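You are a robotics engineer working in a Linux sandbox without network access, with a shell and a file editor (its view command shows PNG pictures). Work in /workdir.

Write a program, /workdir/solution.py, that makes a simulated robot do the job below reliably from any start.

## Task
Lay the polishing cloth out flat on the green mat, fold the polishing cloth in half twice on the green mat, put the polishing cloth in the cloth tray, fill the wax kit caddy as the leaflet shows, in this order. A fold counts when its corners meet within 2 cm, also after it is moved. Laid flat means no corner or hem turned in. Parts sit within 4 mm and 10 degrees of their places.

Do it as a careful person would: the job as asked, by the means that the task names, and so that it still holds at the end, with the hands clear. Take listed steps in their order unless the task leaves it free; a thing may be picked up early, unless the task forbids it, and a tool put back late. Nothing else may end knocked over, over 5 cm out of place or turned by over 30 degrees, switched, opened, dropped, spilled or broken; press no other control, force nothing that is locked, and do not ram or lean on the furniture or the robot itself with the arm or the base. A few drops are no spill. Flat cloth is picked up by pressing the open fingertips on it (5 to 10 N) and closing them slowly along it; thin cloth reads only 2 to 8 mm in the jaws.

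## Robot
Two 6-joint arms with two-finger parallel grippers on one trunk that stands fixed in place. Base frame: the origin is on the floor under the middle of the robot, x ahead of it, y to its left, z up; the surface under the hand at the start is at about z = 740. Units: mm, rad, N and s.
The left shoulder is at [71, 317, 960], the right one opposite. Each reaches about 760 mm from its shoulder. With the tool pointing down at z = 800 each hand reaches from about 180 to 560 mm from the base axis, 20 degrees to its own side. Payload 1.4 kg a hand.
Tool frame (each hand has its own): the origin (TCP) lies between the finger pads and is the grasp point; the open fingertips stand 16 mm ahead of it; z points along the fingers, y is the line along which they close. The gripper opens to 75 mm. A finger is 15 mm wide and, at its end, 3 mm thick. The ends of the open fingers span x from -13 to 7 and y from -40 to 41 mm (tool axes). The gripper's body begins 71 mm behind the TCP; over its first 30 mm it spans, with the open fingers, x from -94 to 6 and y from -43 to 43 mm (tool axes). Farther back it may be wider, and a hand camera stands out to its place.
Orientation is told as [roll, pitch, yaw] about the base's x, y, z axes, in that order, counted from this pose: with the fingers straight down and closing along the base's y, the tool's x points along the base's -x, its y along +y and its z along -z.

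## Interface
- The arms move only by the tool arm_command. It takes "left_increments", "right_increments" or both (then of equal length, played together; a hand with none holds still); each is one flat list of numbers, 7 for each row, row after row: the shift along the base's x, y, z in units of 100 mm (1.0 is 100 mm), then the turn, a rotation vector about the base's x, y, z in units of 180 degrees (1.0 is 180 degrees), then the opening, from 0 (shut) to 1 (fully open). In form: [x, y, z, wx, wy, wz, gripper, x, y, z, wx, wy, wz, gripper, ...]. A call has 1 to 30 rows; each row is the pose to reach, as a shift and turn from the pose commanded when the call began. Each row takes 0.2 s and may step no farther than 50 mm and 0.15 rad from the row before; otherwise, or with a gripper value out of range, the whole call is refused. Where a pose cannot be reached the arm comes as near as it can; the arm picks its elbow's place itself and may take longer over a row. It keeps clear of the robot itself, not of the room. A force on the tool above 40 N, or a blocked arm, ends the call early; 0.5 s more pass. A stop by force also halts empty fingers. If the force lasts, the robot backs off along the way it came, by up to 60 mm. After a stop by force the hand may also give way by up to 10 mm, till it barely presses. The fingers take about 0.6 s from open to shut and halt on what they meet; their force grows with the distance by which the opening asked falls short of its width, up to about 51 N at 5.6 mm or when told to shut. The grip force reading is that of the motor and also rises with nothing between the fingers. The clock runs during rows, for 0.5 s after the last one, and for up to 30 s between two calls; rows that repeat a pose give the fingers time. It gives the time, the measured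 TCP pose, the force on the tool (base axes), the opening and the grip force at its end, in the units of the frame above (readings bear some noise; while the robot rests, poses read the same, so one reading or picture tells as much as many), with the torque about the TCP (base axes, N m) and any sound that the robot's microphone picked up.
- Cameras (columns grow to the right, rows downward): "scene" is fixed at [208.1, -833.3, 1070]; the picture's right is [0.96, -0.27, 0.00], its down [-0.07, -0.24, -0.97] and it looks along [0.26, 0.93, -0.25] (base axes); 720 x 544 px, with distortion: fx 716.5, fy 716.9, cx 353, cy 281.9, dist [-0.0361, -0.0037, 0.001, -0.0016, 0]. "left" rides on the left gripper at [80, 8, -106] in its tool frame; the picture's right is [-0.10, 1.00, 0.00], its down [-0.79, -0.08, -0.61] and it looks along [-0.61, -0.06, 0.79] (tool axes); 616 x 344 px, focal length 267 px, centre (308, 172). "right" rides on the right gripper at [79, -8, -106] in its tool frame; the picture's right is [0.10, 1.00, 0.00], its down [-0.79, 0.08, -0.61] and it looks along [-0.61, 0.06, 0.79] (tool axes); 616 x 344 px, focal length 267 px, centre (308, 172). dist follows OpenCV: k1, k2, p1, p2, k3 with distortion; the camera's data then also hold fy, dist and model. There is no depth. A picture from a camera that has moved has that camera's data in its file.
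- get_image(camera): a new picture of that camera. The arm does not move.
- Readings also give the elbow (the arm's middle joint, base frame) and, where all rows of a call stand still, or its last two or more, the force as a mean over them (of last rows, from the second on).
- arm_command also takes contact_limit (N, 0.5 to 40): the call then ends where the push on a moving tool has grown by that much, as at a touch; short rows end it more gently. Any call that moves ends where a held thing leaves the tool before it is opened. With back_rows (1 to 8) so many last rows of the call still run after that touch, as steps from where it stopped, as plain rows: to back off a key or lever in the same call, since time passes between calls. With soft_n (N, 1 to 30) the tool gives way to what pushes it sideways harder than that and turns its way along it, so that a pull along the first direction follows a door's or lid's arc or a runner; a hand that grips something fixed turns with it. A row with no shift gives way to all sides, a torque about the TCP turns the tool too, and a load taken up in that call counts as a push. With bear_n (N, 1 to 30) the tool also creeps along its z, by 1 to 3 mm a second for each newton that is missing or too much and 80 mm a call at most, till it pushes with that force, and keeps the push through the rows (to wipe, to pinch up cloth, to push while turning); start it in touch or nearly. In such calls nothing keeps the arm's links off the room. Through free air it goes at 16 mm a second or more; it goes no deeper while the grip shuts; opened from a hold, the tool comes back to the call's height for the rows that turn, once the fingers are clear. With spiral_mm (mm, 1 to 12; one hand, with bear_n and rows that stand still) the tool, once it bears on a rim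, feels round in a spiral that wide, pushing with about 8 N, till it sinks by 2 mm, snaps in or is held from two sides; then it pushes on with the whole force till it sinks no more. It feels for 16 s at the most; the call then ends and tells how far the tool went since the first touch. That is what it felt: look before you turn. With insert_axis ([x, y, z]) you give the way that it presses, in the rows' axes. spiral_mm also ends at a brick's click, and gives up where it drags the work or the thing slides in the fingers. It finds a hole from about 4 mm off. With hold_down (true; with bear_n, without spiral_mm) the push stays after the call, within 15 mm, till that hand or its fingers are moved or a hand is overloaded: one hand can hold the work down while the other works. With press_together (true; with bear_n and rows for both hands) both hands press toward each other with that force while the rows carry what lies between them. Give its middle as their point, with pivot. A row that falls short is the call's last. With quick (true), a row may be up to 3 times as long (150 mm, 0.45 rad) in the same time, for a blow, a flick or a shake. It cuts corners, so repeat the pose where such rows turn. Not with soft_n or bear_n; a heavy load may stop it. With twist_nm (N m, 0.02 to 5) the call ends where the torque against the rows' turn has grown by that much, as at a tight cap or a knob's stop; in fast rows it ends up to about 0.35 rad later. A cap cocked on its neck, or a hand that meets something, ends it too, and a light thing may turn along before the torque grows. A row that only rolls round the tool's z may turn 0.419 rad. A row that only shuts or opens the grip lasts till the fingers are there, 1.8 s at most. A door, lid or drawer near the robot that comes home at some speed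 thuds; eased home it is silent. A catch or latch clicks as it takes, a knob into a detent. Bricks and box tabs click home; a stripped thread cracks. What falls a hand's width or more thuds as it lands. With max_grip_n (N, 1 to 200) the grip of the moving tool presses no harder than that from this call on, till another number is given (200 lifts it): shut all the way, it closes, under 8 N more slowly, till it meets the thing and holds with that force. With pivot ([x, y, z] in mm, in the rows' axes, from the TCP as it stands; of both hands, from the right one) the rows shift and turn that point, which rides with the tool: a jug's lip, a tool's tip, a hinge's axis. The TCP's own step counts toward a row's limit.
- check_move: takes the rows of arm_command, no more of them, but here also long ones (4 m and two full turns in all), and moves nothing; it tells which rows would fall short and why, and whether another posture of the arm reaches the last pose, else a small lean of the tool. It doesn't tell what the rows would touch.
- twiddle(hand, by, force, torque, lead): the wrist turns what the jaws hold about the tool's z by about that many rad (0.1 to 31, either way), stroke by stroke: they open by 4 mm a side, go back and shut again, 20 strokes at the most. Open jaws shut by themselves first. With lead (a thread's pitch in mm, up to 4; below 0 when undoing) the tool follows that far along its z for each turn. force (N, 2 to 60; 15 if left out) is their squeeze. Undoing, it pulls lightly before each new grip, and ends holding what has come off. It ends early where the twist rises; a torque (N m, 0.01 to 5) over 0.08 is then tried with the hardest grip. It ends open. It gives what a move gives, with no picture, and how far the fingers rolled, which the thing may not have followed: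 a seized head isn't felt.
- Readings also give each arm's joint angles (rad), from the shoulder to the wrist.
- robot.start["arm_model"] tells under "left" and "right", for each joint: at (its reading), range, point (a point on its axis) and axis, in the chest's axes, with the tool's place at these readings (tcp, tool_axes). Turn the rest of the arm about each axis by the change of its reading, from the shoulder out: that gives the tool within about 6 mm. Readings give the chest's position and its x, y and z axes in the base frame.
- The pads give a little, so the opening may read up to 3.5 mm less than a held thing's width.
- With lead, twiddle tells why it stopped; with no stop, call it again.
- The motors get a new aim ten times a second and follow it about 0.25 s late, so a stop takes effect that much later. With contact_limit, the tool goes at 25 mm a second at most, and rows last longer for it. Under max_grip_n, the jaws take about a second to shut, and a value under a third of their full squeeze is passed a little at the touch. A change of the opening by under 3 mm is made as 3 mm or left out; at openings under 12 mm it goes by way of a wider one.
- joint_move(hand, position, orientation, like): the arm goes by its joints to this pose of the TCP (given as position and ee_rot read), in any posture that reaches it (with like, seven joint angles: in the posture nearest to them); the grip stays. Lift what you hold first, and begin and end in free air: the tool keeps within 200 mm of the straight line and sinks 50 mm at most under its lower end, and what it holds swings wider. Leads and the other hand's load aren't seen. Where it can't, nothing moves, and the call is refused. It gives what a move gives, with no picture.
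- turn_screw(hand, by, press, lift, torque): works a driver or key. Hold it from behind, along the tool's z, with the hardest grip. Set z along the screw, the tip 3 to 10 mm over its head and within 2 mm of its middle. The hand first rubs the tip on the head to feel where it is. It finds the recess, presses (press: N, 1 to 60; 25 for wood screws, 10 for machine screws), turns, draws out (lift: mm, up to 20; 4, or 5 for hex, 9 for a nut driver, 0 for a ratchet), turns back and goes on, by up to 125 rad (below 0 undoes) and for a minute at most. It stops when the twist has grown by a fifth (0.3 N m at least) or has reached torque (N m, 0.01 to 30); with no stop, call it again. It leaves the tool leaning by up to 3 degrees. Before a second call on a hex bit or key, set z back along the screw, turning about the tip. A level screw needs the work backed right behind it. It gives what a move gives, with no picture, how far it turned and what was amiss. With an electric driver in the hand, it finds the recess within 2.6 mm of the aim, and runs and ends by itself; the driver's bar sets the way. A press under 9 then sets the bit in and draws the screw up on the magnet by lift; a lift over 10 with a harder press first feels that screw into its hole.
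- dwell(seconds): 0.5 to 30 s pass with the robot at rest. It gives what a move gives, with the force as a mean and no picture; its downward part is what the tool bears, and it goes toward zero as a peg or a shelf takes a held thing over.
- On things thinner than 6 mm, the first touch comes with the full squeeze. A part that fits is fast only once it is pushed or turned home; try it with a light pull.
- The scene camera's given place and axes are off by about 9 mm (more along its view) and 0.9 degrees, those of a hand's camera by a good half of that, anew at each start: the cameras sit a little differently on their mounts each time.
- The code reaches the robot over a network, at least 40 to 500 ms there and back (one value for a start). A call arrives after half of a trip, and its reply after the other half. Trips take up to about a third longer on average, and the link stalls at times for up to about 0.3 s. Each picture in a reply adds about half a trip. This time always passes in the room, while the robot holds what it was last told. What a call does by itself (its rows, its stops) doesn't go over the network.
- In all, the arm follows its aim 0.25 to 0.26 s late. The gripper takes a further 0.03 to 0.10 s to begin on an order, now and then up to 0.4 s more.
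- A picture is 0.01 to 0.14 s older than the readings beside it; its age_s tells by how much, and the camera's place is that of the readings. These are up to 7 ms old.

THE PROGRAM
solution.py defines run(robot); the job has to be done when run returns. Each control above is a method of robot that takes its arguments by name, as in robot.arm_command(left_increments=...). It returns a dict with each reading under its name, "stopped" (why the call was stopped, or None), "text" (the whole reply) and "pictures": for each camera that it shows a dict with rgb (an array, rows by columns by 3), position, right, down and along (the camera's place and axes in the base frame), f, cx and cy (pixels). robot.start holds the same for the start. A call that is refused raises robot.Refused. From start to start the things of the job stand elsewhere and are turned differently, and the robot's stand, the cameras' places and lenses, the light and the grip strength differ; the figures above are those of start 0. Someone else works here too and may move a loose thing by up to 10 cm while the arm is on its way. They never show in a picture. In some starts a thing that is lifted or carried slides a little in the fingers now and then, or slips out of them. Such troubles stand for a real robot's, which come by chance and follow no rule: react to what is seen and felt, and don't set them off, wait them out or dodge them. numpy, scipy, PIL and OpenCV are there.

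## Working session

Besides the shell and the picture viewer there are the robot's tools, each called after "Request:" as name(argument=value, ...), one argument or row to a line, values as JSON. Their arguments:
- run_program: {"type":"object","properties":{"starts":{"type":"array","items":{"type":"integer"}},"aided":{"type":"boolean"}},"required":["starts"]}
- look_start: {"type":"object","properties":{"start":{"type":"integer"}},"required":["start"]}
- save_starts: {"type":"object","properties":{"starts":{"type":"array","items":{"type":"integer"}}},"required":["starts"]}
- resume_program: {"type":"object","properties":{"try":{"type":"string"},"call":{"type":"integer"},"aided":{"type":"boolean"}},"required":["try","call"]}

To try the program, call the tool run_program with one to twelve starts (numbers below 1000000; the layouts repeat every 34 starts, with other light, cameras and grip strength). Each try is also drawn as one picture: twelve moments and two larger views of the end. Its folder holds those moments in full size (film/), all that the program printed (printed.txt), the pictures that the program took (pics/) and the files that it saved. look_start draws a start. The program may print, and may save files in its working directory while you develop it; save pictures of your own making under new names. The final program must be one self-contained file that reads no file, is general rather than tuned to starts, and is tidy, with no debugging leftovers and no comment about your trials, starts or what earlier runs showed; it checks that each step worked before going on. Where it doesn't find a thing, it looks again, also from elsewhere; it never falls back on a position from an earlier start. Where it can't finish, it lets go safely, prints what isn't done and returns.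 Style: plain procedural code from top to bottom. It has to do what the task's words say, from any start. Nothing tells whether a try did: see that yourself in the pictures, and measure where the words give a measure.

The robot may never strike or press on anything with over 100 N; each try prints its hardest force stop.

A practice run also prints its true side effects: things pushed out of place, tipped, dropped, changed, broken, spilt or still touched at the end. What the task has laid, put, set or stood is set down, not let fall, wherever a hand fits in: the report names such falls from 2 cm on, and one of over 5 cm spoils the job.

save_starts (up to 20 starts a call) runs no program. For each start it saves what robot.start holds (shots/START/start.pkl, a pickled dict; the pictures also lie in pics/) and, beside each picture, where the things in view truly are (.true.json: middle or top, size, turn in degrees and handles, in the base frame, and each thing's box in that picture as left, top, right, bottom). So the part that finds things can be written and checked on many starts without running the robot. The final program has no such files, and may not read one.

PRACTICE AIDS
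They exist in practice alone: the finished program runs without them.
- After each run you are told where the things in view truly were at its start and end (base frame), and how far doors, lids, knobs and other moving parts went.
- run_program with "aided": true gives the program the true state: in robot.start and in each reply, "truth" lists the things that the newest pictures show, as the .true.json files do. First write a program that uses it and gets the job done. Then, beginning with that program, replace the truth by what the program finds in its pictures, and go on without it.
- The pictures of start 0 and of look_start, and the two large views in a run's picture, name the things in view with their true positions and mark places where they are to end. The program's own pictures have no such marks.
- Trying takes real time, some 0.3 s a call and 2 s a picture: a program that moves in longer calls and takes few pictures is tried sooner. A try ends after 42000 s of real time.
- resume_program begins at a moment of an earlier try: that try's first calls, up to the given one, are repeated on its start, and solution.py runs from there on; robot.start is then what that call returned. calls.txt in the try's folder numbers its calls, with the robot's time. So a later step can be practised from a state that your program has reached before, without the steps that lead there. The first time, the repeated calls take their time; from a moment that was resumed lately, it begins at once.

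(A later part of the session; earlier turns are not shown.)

View /workdir/view/m.png

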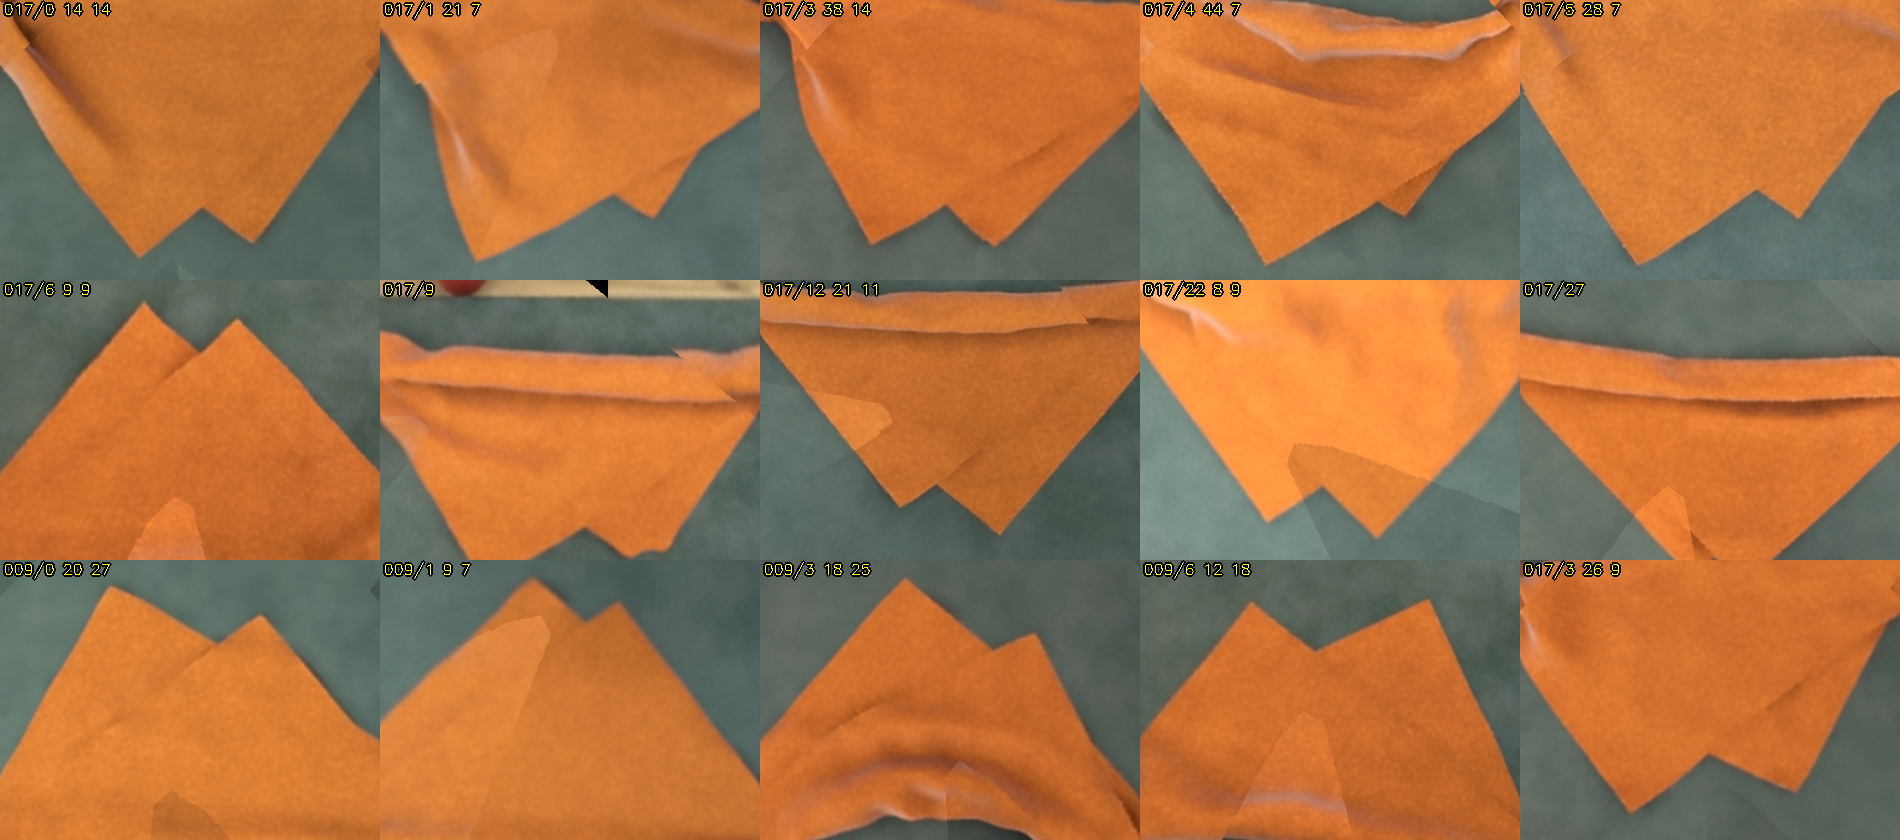

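```bash
cd /workdir; wc -l src/p*.py src/x_dev.py; cat src/p1_model.py
```

```text
  253 src/p1_model.py
  341 src/p2_motion.py
  333 src/p3_sight.py
   84 src/p4_cloth_sight.py
  357 src/p5_cloth.py
   94 src/p6_fold.py
   47 src/x_dev.py
 1509 total
"""Spread, fold and stow the polishing cloth, then fill the wax kit caddy.

Lengths are in mm and angles in rad, in the base frame. Poses are true poses: the errors of
the arms and of the hand cameras are estimated from the mat, the caddy and the fingertips.
"""
import itertools
import pickle, time  #DEV

import cv2
import numpy as np
from scipy.ndimage import gaussian_filter1d, maximum_filter1d, minimum_filter1d
from scipy.optimize import least_squares
from scipy.spatial.transform import Rotation

DEG = np.pi / 180
UP = np.array([0.0, 0.0, 1.0])
HANDS = ("left", "right")
OTHER = {"left": "right", "right": "left"}

# The robot.
SHOULDER = {"left": np.array([60.0, 300.0, 960.0]), "right": np.array([60.0, -300.0, 960.0])}
UPPER_ARM, FOREARM, FOREARM_BEND = 264.0, np.hypot(245, 60), np.arctan2(60, 245)
WRIST_TO_TCP = np.array([44.0, 0.0, 166.3])
TOOL_DOWN = np.diag([-1.0, 1.0, -1.0])
JOINT_LOW = np.array([-2.5, -1.536, 0.035, -1.536, -1.536, -2.059])
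JOINT_HIGH = np.array([2.5, 2.059, 3.054, 1.536, 1.536, 2.059])
LINK_MASS = np.array([0.15, 1.47, 0.98, 0.47, 0.4, 0.7])
STIFFNESS = np.array([80.0, 80, 80, 10, 10, 10])
FRICTION_LAG = np.array([0.22, 0.42, 0.55, 0.40, 0.45, 0.40]) * DEG
GEAR_PLAY = np.array([0.15, 0.04, 0.02, 0.02, 0.07, 0.05]) * DEG
EXTRA_TILTS = np.arange(-60, 96, 2.5) * DEG
FULL_OPENING = 75.0
TIP_AHEAD = 16.0
# A finger from its tip on: z in the tool frame, x of its curved back, its thickness.
FINGER_PROFILE = np.array([[16, -6.5, 3], [5, -15, 4.6], [-5, -22.3, 6.5], [-12, -26, 8.2], [-26, -36, 14],
                           [-40, -49, 20], [-52, -66, 23], [-63, -94, 24]])

# Errors of one arm: joint offsets, sag per N m, play under gravity, shift and lean of its
# foot, shift and turn of its camera. Both arms, the mat and the caddy share one estimate.
OFFSET, SAG, PLAY = slice(0, 6), slice(6, 12), slice(12, 18)
SHIFT, LEAN, CAMERA_SHIFT, CAMERA_TURN = slice(18, 21), slice(21, 24), slice(24, 27), slice(27, 30)
ERROR_MEAN = np.r_[np.zeros(6), np.array([0, .03, .1, .2, 0, 0, 0, 0, 0, .1, .1, .35]) * DEG, np.zeros(12)]
ERROR_SPREAD = np.r_[np.array([.7, 1, 1.5, 2, 2, 2.5, 0, .1, .15, .4, .3, 0, 0, .05, .08, .2, .15, .3]) * DEG,
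                     7, 3, 3, .3 * DEG, .6 * DEG, 0, 3.5, 3.5, 3.5, np.full(3, .45 * DEG)]
SLOTS = {"left": slice(0, 30), "right": slice(30, 60), "mat": slice(60, 63), "caddy": slice(63, 66)}

# The things of the job.
TABLE_Z, MAT_Z = 740.0, 743.0
MAT_HALF = np.array([180.0, 210.0])
SHORT, LONG, DIAGONAL = 300.0, 360.0, 469.0
PINCH_PUSH, RIDGE_OPENING = 8.0, 50.0

state = {}


class GiveUp(Exception):
    """The job cannot be carried on."""


def log(*words):  #DEV
    with np.printoptions(precision=1, suppress=True, linewidth=200), open("log.txt", "a") as f:  #DEV
        print("%6.1f %5d" % (state["reading"]["time_s"], time.time() - state["t0"]), *words, file=f)  #DEV


# ---------------------------------------------------------------- geometry

def turn(axis, angle):
    """Rotation matrices about the x (0), y (1) or z (2) axis."""
    angle = np.asarray(angle, float)
    matrix = np.zeros(angle.shape + (3, 3))
    i, j = (axis + 1) % 3, (axis + 2) % 3
    matrix[..., axis, axis] = 1
    matrix[..., i, i] = matrix[..., j, j] = np.cos(angle)
    matrix[..., j, i] = np.sin(angle)
    matrix[..., i, j] = -np.sin(angle)
    return matrix


def spun(vector):
    return Rotation.from_rotvec(vector).as_matrix()


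def turn_between(first, second):
    return Rotation.from_matrix(second @ first.T).as_rotvec()


def apply(matrix, vector):
    return np.einsum("...ij,...j->...i", matrix, vector)


def length(vector):
    return np.linalg.norm(vector, axis=-1)


def unit(vector):
    vector = np.asarray(vector, float)
    return vector / (length(vector)[..., None] + 1e-9)


def bearing(vector):
    return np.arctan2(vector[..., 1], vector[..., 0])


def heading(angle):
    return np.stack([np.cos(angle), np.sin(angle)], -1)


def wrapped(angle):
    return (angle + np.pi) % (2 * np.pi) - np.pi


def across(vector):
    return np.stack([-vector[..., 1], vector[..., 0]], -1)


def at_height(xy, z):
    xy = np.asarray(xy, float)[..., :2]
    return np.concatenate([xy, np.broadcast_to(np.asarray(z, float)[..., None], xy.shape[:-1] + (1,))], -1)


def combinations(*choices):
    """One flat array for each argument, together holding every combination."""
    return [grid.ravel() for grid in np.meshgrid(*choices, indexing="ij")]


def tool_turn(yaw, tilt=0.0, side=0.0, spin=0.0):
    """Tool axes: fingers down and facing yaw, then tilted forward, to the side, and spun."""
    return turn(2, yaw) @ turn(1, -np.asarray(tilt)) @ turn(0, side) @ turn(2, spin) @ TOOL_DOWN


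# ---------------------------------------------------------------- arm model

def chain(hand, q):
    """Joint places, joint axes, TCP and tool axes of a flawless arm."""
    frame = turn(2, q[..., 0])
    place = SHOULDER[hand] + np.zeros(q.shape[:-1] + (3,))
    places, axes = [place], [frame[..., 2]]
    steps = (((20, 0, 0), 1, 0), ((0, 0, UPPER_ARM), 1, np.pi / 2), ((245, 0, 60), 1, np.pi / 2),
             ((0, 0, -74), 0, 0), ((0, 0, 0), 2, 0))
    for joint, (link, axis, zero) in enumerate(steps, 1):
        place = place + frame @ np.array(link, float)
        frame = frame @ turn(axis, q[..., joint] - zero)
        places.append(place)
        axes.append(frame[..., axis])
    frame = frame @ TOOL_DOWN
    return np.stack(places, -2), np.stack(axes, -2), place + frame @ WRIST_TO_TCP, frame


def solve_chain(hand, position, axes):
    """Joint angles of a flawless arm; not a number where the pose is too far."""
    wrist = position - axes @ WRIST_TO_TCP - SHOULDER[hand]
    swing = bearing(wrist)
    rest = turn(2, -swing) @ axes @ TOOL_DOWN
    pitch = np.arctan2(rest[..., 0, 2], rest[..., 2, 2])
    out = length(wrist[..., :2]) - 20 + 74 * np.sin(pitch)
    up = wrist[..., 2] + 74 * np.cos(pitch)
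    span = np.hypot(out, up)
    with np.errstate(invalid="ignore"):
        shoulder = np.arctan2(out, up) - np.arccos((UPPER_ARM ** 2 + span ** 2 - FOREARM ** 2) / (2 * UPPER_ARM * span))
        elbow = np.arccos((span ** 2 - UPPER_ARM ** 2 - FOREARM ** 2) / (2 * UPPER_ARM * FOREARM)) + FOREARM_BEND
    return np.stack([swing, shoulder, elbow, pitch - shoulder - elbow + np.pi,
                     -np.arcsin(np.clip(rest[..., 1, 2], -1, 1)), np.arctan2(rest[..., 1, 0], rest[..., 1, 1])], -1)


def gravity_torque(hand, q):
    places, axes, _, tool = chain(hand, q)
    centres = (places + np.concatenate([places[..., 1:, :], places[..., 5:, :]], -2)) / 2
    centres[..., 5, :] += tool @ np.array([5.0, 0.0, 70.0])
    weight = 9.81e-3 * LINK_MASS[:, None]
    moment = np.flip(np.cumsum(np.flip(weight * centres, -2), -2), -2) - np.cumsum(weight[::-1], 0)[::-1] * places
    return np.sum(np.cross(UP, moment) * axes, -1)


def yielding(hand, q):
    """How far the motors' aims lie beyond q for each newton with which the fingertips press down."""
    places, axes, position, tool = chain(hand, q)
    tips = position + TIP_AHEAD * tool[..., 2]
    return -1e-3 * np.cross(axes, tips[..., None, :] - places)[..., 2] / STIFFNESS


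def errors_of(name):
    return state["estimate"][SLOTS[name]]


def joint_error(hand, q):
    errors, torque = errors_of(hand), gravity_torque(hand, q)
    return errors[OFFSET] + errors[SAG] * torque + errors[PLAY] * np.tanh(torque / 0.05)


def true_pose(hand, q, sense=0.0):
    """Where the tool is when the motors read q; sense is the way that each joint last went."""
    errors = errors_of(hand)
    _, _, position, axes = chain(hand, q + joint_error(hand, q) - GEAR_PLAY * sense)
    lean = spun(errors[LEAN])
    return SHOULDER[hand] + errors[SHIFT] + (position - SHOULDER[hand]) @ lean.T, lean @ axes


def motor_angles(hand, position, axes):
    errors = errors_of(hand)
    lean = spun(errors[LEAN])
    q = solve_chain(hand, SHOULDER[hand] + (position - SHOULDER[hand] - errors[SHIFT]) @ lean, lean.T @ axes)
    return q - joint_error(hand, q - errors[OFFSET])


def slack(q):
    """How far the joints are from their ends and the arm from being stretched; below 0 is out of reach."""
    ends = np.minimum(q - JOINT_LOW, JOINT_HIGH - q).min(-1) - 0.035
    return np.nan_to_num(np.minimum(ends, (q[..., 2] - FOREARM_BEND - 0.3) / 2), nan=-1.0)


def camera_pose(hand, position, axes):
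    errors, (place, turned) = errors_of(hand), state["mount"][hand]
    return position + axes @ (place + errors[CAMERA_SHIFT]), axes @ spun(errors[CAMERA_TURN]) @ turned


def read_angles(hand):
    angles, sign = state["reading"][hand + "_joint angles"], 1 if hand == "left" else -1
    return np.array([-sign * angles[0], angles[1], angles[3], angles[4], sign * (angles[5] - np.pi / 2), sign * angles[6]])


def read_sense(hand):
    return np.tanh((state["aim"][hand] - read_angles(hand)) / 0.004)


def tool_pose(hand):
    return true_pose(hand, read_angles(hand), read_sense(hand))


def jaw_width(hand):
    return state["reading"][hand + "_grip_width"]


def wake(robot):
    """Take over the start readings; nothing is known yet of the room."""
    state.clear()
    state.update(robot=robot, reading=robot.start, aim={}, goal={}, sense={}, push={}, grip={}, mount={}, lens={},
                 holding={}, parts={}, fixtures={}, pictures=[])
    state["t0"] = time.time()  #DEV
    state["estimate"] = np.r_[ERROR_MEAN, ERROR_MEAN, np.zeros(6)]
    state["doubt"] = np.diag(np.r_[ERROR_SPREAD, ERROR_SPREAD, np.zeros(6)] ** 2)
    for hand in HANDS:
        q, picture = read_angles(hand), robot.start["pictures"][hand]
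        _, _, position, axes = chain(hand, q)
        state["aim"][hand], state["goal"][hand], state["sense"][hand], state["push"][hand] = q, q, np.zeros(6), 0.0
        state["grip"][hand] = jaw_width(hand)
        state["mount"][hand] = (axes.T @ (picture["position"] - position), axes.T @ given_axes(picture))
        state["lens"][hand] = (picture["f"], np.array([picture["cx"], picture["cy"]]), picture["rgb"].shape[1::-1])


def given_axes(picture):
    return Rotation.from_matrix(np.array([picture["right"], picture["down"], picture["along"]]).T).as_matrix()
```

```bash
cd /workdir; cat src/p2_motion.py
```

```text
# ---------------------------------------------------------------- clearance

def hand_points(opening):
    """Points on the fingers, the gripper's body and the camera's stick, in the tool frame."""
    points = []
    for z, back, thick in FINGER_PROFILE:
        for x, side in itertools.product(np.linspace(6, back, 2 + int(6 - back) // 22), (-1, 1)):
            points += [(x, side * opening / 2, z), (x, side * (opening / 2 + thick * (1 - (6 - x) / 170)), z)]
    points += itertools.product((-94, -69, -44, -19, 6), (-47, -24, 0, 24, 47), (-71, -98))
    points += [(x, 0, -112) for x in (20, 40, 60)]
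    points += itertools.product((70, 102), (-19, 19), (-98, -128))
    return np.array(points, float)


def arm_balls(hand, q):
    """Centres and radii of balls that cover the wrist and the two long links."""
    places, _, position, axes = chain(hand, q + errors_of(hand)[OFFSET])
    shoulder, elbow, knuckle, wrist = (places[..., k, :] for k in (1, 2, 3, 4))
    centres = [wrist + axes[..., 2] * 40, wrist, (wrist + knuckle) / 2, knuckle]
    centres += [elbow + (knuckle - elbow) * k / 4 for k in range(4)] + [(shoulder + elbow) / 2]
    return np.stack(centres, -2) + errors_of(hand)[SHIFT], np.array([36, 52, 52, 42, 45, 40, 40, 40, 45.0])


def box_distance(points, box):
    centre, axes, half = box
    beyond = np.abs((points - centre) @ axes) - half
    return length(np.maximum(beyond, 0)) + np.minimum(beyond.max(-1), 0)


def post_distance(points, xy, radius, top):
    out, up = length(points[..., :2] - xy) - radius, points[..., 2] - top
    return np.hypot(np.maximum(out, 0), np.maximum(up, 0)) + np.minimum(np.maximum(out, up), 0)


def room_distance(points, ignore=()):
    """Distance from points to the nearest thing that stands on the table or belongs to the robot's trunk."""
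    nearest = box_distance(points, (np.array([-20.0, 0, 875]), np.eye(3), np.array([150.0, 400, 45])))
    nearest = np.minimum(nearest, box_distance(points, (np.array([0.0, 0, 840]), np.eye(3), np.array([170.0, 170, 80]))))
    nearest = np.minimum(nearest, post_distance(points, np.array([-40.0, 0]), 60, 1700))
    for name, box in state["fixtures"].items():
        if name not in ignore:
            nearest = np.minimum(nearest, box_distance(points, box))
    for name, part in state["parts"].items():
        if name not in ignore:
            for radius, height in part["shape"]:
                nearest = np.minimum(nearest, post_distance(points, part["xy"], radius, part["foot"] + height))
    return nearest


def clearance(hand, q, opening, ignore=(), other=None):
    """Least gap between an arm at q and the room or the other arm; the fingertips may touch the table."""
    position, axes = true_pose(hand, q)
    model = hand_points(opening)
    points = position[..., None, :] + model @ np.swapaxes(axes, -1, -2)
    centres, radii = arm_balls(hand, q)
    gap = np.minimum(room_distance(points, ignore).min(-1), (room_distance(centres[..., :8, :], ignore) - radii[:8]).min(-1))
    gap = np.minimum(gap, points[..., model[:, 2] < -30, 2].min(-1) - TABLE_Z)
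    if "arm" not in ignore:
        other = state["goal"][OTHER[hand]] if other is None else other
        gap = np.minimum(gap, arms_gap(hand, q, other))
    return np.nan_to_num(gap, nan=-99.0)


def arms_gap(hand, q, other):
    """Least gap between this arm at q and the other one at its angles, beyond what the robot keeps by itself."""
    pairs = np.array([[0, 12, -2, 22], [-15, 18, -30, 30], [-48, 20, -56, 34], [-10, 20, -58, 32], [-72, 22, -85, 38], [-22, 22, -85, 38]], float)
    hand_balls = np.vstack([pairs, pairs * (1, -1, 1, 1), [[45, 0, -112, 23], [86, 0, -112, 36]]])
    balls = []
    for name, angles in ((hand, q), (OTHER[hand], other)):
        centres, radii = arm_balls(name, angles)
        position, axes = true_pose(name, angles)
        balls.append((np.concatenate([centres, position[..., None, :] + hand_balls[:, :3] @ np.swapaxes(axes, -1, -2)], -2),
                      np.r_[radii + (15, 19, 19, 22, 33, 22, 22, 22, 25), hand_balls[:, 3]]))
    (mine, my_radii), (theirs, their_radii) = balls
    squares = np.sum(mine ** 2, -1)[..., :, None] + np.sum(theirs ** 2, -1)[..., None, :] - 2 * mine @ np.swapaxes(theirs, -1, -2)
    return (np.sqrt(np.abs(squares)) - my_radii[:, None] - their_radii).min((-1, -2))


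# ---------------------------------------------------------------- motion

def goal_pose(hand):
    return true_pose(hand, state["goal"][hand])


def straight(first, second, count):
    """Poses on the line from one pose to another, without the first."""
    share = np.arange(1, count + 1)[:, None] / count
    return first[0] + share * (second[0] - first[0]), spun(share * turn_between(first[1], second[1])) @ first[1]


def line_rows(hand, start, position, axes, step):
    first = true_pose(hand, start)
    count = max(length(position - first[0]) / step, length(turn_between(first[1], axes)) / min(0.12, step / 120))
    return motor_angles(hand, *straight(first, (position, axes), int(np.ceil(count + 1e-6))))


def joint_rows(hand, start, end, step):
    shares = np.linspace(0, 1, 41)
    effort = np.r_[0, np.cumsum(row_effort(hand, start + shares[:, None] * (end - start), step, 0.12) + 1e-9)]
    shares = np.interp(np.linspace(0, effort[-1], int(np.ceil(effort[-1])) + 1)[1:], effort, shares)
    return start + shares[:, None] * (end - start)


def play(paths, grips=None, rest=0, push=0.0, **options):
    """Run rows of motor angles, for one hand or both, pressing down with push. Tells whether all were carried out."""
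    grips = grips or {}
    count = rest + max([len(rows) for rows in paths.values()] + [np.size(grip) for grip in grips.values()])
    tracks, pieces = {}, np.ones(count, int)
    for hand in set(paths) | set(grips):
        rows, grip = np.reshape(paths.get(hand, state["goal"][hand]), (-1, 6)), np.atleast_1d(grips.get(hand, state["grip"][hand]))
        if np.isnan(rows).any():
            raise GiveUp("a pose is out of reach")
        aims = motor_aims(hand, prolonged(rows, count), prolonged(np.atleast_1d(push), count))
        tracks[hand] = aims, prolonged(grip, count)
        pieces = np.maximum(pieces, np.ceil(row_effort(hand, aims, 47.0, 0.14)).astype(int))
    marks = np.concatenate([row + np.arange(1, number + 1) / number for row, number in enumerate(pieces)])
    for begin in range(0, len(marks), 30):
        increments = {}
        for hand, (aims, grip) in tracks.items():
            chunk = marks[begin:begin + 30]
            rows = np.stack([np.interp(chunk, np.arange(count + 1), column) for column in aims.T], -1)
            increments[hand + "_increments"] = to_increments(hand, rows, grip[np.ceil(chunk).astype(int) - 1])
        reading = state["reading"] = state["robot"].arm_command(**increments, **options)
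        state.setdefault("calls", []).append(({hand: state["aim"][hand].copy() for hand in HANDS}, {k: v for k, v in reading.items() if k != "pictures"}, options))  #DEV
        for hand in tracks:  #DEV
            log(" ", hand, len(increments[hand + "_increments"]) // 7, "rows to", goal_pose(hand)[0], "off", tool_pose(hand)[0] - goal_pose(hand)[0], "F", reading[hand + "_force"], "w", jaw_width(hand), reading["stopped"] or "", [(k, v) for k, v in reading.items() if not k.startswith(("left_", "right_", "chest", "time", "text", "pictures", "stopped", "truth", "left joints", "right joints", "stops so far"))] or "")  #DEV
        if reading["stopped"] or any("out of reach" in key for key in reading):
            log("  TEXT", [line for line in reading["text"].splitlines() if not line.startswith(("left_", "right_", "chest", "time", "left joints", "right joints"))])  #DEV
            for hand in tracks:
                state["goal"][hand] = state["aim"][hand] = read_angles(hand)
                state["sense"][hand], state["push"][hand] = np.zeros(6), 0.0
            return False
    return True


def prolonged(rows, count):
    return rows[np.minimum(np.arange(count), len(rows) - 1)]


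def row_effort(hand, rows, step, swing):
    """The steps from row to row, as shares of the longest allowed shift or turn."""
    _, _, positions, axes = chain(hand, rows)
    turns = Rotation.from_matrix(axes[1:] @ np.swapaxes(axes[:-1], 1, 2)).magnitude()
    return np.maximum(length(np.diff(positions, axis=0)) / step, turns / swing)


def motor_aims(hand, rows, pushes):
    """The aims for the motors, from the present one on: each joint is led by as much as friction and the push hold it back."""
    aims = [state["aim"][hand]]
    for q, push in zip(rows, pushes):
        changed = np.any(q != state["goal"][hand]) or push != state["push"][hand]
        state["sense"][hand] = np.clip(state["sense"][hand] + (q - state["goal"][hand]) / 0.003, -1, 1)
        state["goal"][hand], state["push"][hand] = q, push
        aims.append(q + FRICTION_LAG * state["sense"][hand] + push * yielding(hand, q) if changed else aims[-1])
    return np.array(aims)


def to_increments(hand, aims, grips):
    _, _, origin, origin_axes = chain(hand, state["aim"][hand])
    _, _, positions, axes = chain(hand, aims)
    state["aim"][hand], state["grip"][hand] = aims[-1], grips[-1]
    rows = np.c_[(positions - origin) / 100, turn_between(origin_axes, axes) / np.pi, np.clip(np.divide(grips, FULL_OPENING), 0, 1)]
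    return rows.ravel().tolist()


def slide(hand, position, axes=None, step=25.0, grip=None, **options):
    """Move the tool on a straight line."""
    axes = goal_pose(hand)[1] if axes is None else axes
    rows = line_rows(hand, state["goal"][hand], np.asarray(position, float), axes, step)
    return play({hand: rows}, None if grip is None else {hand: grip}, **options)


def settle(hands, within=1.5, tries=2):
    """Push the joints that friction has left short of their goal."""
    for _ in range(tries):
        increments = {}
        for hand in hands:
            if length(tool_pose(hand)[0] - goal_pose(hand)[0]) > within:
                q, aim = read_angles(hand), state["aim"][hand]
                missing = state["goal"][hand] + GEAR_PLAY * read_sense(hand) - q
                way = np.sign(missing)
                pushed = q + missing + way * np.maximum(FRICTION_LAG * 0.8, way * (aim - q))
                pushed = np.where(np.abs(missing) > 0.1 * DEG, pushed, aim)
                pushed = state["goal"][hand] + np.clip(pushed - state["goal"][hand], -2 * DEG, 2 * DEG)
                increments[hand + "_increments"] = to_increments(hand, pushed[None], [state["grip"][hand]])
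        if not increments:
            return
        state["reading"] = state["robot"].arm_command(**increments)
        log("  settle", [tool_pose(hand)[0] - goal_pose(hand)[0] for hand in hands])  #DEV


def raised(hand, q, rise, retreat):
    """The posture that holds the tool higher and nearer, tilted outward as far as the wrist needs; or None."""
    position, axes = true_pose(hand, q)
    outward = np.array([np.cos(q[0]), np.sin(q[0]), 0.0])
    tilt, back = combinations(np.arange(0, 70, 6) * DEG, np.array([0.0, 25, 50, -25]))
    options = motor_angles(hand, position + rise * UP - (back[:, None] + retreat) * outward, spun(tilt[:, None] * np.cross(outward, UP)) @ axes)
    cost = np.where(slack(options) > 0.01, tilt + np.abs(back) / 60, np.inf)
    return options[np.argmin(cost)] if np.isfinite(cost.min()) else None


def route(hand, end, opening, ignore=(), step=42.0, load=None):
    """Rows to a posture that keep clear of the room: direct if possible, else over the top."""
    start = state["goal"][hand]

    def gaps(rows):
        gap = clearance(hand, rows, opening, ignore)
        position, axes = true_pose(hand, rows)
        gap = np.minimum(gap, position[:, 2] - MAT_Z)
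        if load is not None:
            points = position[:, None] + load @ np.swapaxes(axes, 1, 2)
            gap = np.minimum(gap, np.minimum(room_distance(points, ignore), points[..., 2] - TABLE_Z).min(-1))
        return gap

    first, last = gaps(np.array([start, end]))
    best, best_score = None, -np.inf
    for away, toward in sorted(itertools.product(((0, 0), (50, 0), (110, 0), (30, 65), (180, 0)), repeat=2), key=np.sum):
        stops = [start, raised(hand, start, *away) if any(away) else start, raised(hand, end, *toward) if any(toward) else end, end]
        if any(stop is None for stop in stops):
            continue
        legs = [(a, b) for a, b in zip(stops, stops[1:]) if a is not b]
        fine = np.vstack([joint_rows(hand, a, b, 14.0) for a, b in legs])
        way = np.cumsum(length(np.diff(true_pose(hand, np.vstack([start, fine]))[0], axis=0)))
        wanted = np.minimum(25, np.minimum(first - 2 + 0.2 * way, last - 2 + 0.2 * (way[-1] - way)))
        score = (gaps(fine) - wanted).min()
        if score > best_score:
            best, best_score = legs, score
        if score >= 0:
            break
    if best_score < -15:
        return None
    return np.vstack([joint_rows(hand, a, b, step) for a, b in best])


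def leaning(hand, position, axes):
    """Tilt, side tilt and spin of the tool, counted from the way that the arm reaches; the spin within the wrist's range."""
    rest = turn(2, -bearing(position - SHOULDER[hand])) @ axes @ TOOL_DOWN
    return np.stack([-np.arctan2(rest[..., 0, 2], rest[..., 2, 2]), -np.arcsin(rest[..., 1, 2]),
                     np.clip(np.arctan2(rest[..., 1, 0], rest[..., 1, 1]), -1.85, 1.85)], -1)


def tilted_postures(hand, positions, leanings, ignore=()):
    """For each position the postures with that leaning and any further tilt, and what each of them costs."""
    tilt, side, spin = leanings.T[..., None]
    options = motor_angles(hand, positions[:, None], tool_turn(bearing(positions - SHOULDER[hand])[:, None], tilt + EXTRA_TILTS, side, spin))
    usable = (slack(options) > 0) & (np.abs(tilt + EXTRA_TILTS) < 40 * DEG + (positions[:, 2:] - MAT_Z - 20) / 200)
    gap = np.zeros(usable.shape)
    gap[usable] = clearance(hand, options[usable], 10.0, ("arm", *ignore))
    return options, np.where(gap > 0, EXTRA_TILTS ** 2 + (np.maximum(20 - gap, 0) / 10) ** 2, np.inf)


def carry_rows(hand, positions, axes, ignore=(), other=None):
    """Rows that take the TCP through the positions and end with these axes, tilted outward as far as the arm needs.

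    A position that cannot be held is drawn toward the middle of the arm's range. other is the other arm's rows.
    """
    leanings = np.linspace(leaning(hand, *goal_pose(hand)), leaning(hand, positions[-1], axes), len(positions) + 1)[1:]
    options, cost = tilted_postures(hand, positions, leanings, ignore)
    for _ in range(20):
        beyond = ~np.isfinite(cost.min(1))
        if not beyond.any():
            break
        log("BEYOND", hand, positions[beyond].round().tolist())  #DEV
        easy = SHOULDER[hand] + at_height(380 * unit((positions - SHOULDER[hand])[:, :2]), -60)
        positions = positions + 8 * beyond[:, None] * unit(easy - positions)
        options[beyond], cost[beyond] = tilted_postures(hand, positions[beyond], leanings[beyond], ignore)
    else:
        raise GiveUp("the %s hand cannot carry the cloth that way" % hand)
    cost[-1] *= 20
    if other is not None:
        rows, tilts = np.nonzero(np.isfinite(cost))
        cost[rows, tilts] += (np.maximum(18 - arms_gap(hand, options[rows, tilts], other[rows]), 0) / 7) ** 2
    jump = 16 * (EXTRA_TILTS[:, None] - EXTRA_TILTS) ** 2
    total, came_from = 16 * EXTRA_TILTS ** 2 + cost[0], []
    for row_cost in cost[1:]:
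        came_from.append(np.argmin(total + jump, 1))
        total = np.min(total + jump, 1) + row_cost
    chosen = [int(np.argmin(total))]
    for links in came_from[::-1]:
        chosen.append(links[chosen[-1]])
    return options[np.arange(len(positions)), chosen[::-1]]


def carry(ways, step, axes=None, ignore=()):
    """Take one hand or both along their points, in step with each other, and on again if a slip ends the call."""
    ways = {hand: np.vstack([goal_pose(hand)[0], way]) for hand, way in ways.items()}
    legs = np.max([length(np.diff(way, axis=0)) for way in ways.values()], 0)
    along = np.r_[0, np.cumsum(legs + 1e-6)]
    marks = np.linspace(0, along[-1], int(np.ceil(along[-1] / step)) + 1)[1:]
    courses = {hand: (np.stack([np.interp(marks, along, column) for column in way.T], -1), axes[hand] if axes else goal_pose(hand)[1])
               for hand, way in ways.items()}
    paths = {hand: carry_rows(hand, *course, ignore) for hand, course in courses.items()}
    for hand in HANDS if len(paths) == 2 else ():
        if arms_gap("left", paths["left"], paths["right"]).min() < 12:
            paths[hand] = carry_rows(hand, *courses[hand], ignore, paths[OTHER[hand]])
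    if len(paths) == 2:  #DEV
        log("GAP", int(arms_gap("left", paths["left"], paths["right"]).min()))  #DEV
    for _ in range(3):
        if play(paths):
            return True
        if "left the tool" not in str(state["reading"]["stopped"]):
            break
        reached = np.argmin(sum(length(rows - state["goal"][hand]) for hand, rows in paths.items()))
        paths = {hand: rows[reached:] for hand, rows in paths.items()}
    return False


def within_reach(points, axes, way, ignore=()):
    """The least shift along a way after which each hand can hold its point, with a little to spare."""
    for shift in sorted(np.arange(-240, 241, 10.0), key=abs):
        for hand, point in points.items():
            positions = point + np.outer([shift - 6, shift + 6], at_height(way, 0))
            if not np.isfinite(tilted_postures(hand, positions, leaning(hand, positions, axes[hand]), ignore)[1].min(1)).all():
                break
        else:
            return shift
    return 0.0


def travel(hand, end, grip=None, ignore=(), step=42.0, load=None):
    """Go to a posture through free air."""
    opening = state["grip"][hand] if grip is None else grip
    rows = route(hand, end, max(opening, jaw_width(hand)), ignore, step, load)
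    if rows is None and OTHER[hand] not in state["holding"]:
        park(OTHER[hand])
        rows = route(hand, end, max(opening, jaw_width(hand)), ignore, step, load)
    if rows is None:
        raise GiveUp("there is no free way for the %s arm" % hand)
    return play({hand: rows}, {hand: opening})


def park(hand):
    """Fold an arm away, high up on its own side."""
    sign = 1 if hand == "left" else -1
    q = np.array([sign * 0.75, -0.15, 1.65, 1.35, 0.0, 0.0])
    if np.abs(state["goal"][hand] - q).max() > 0.05:
        rows = route(hand, q, jaw_width(hand))
        if rows is not None:
            play({hand: rows})
```

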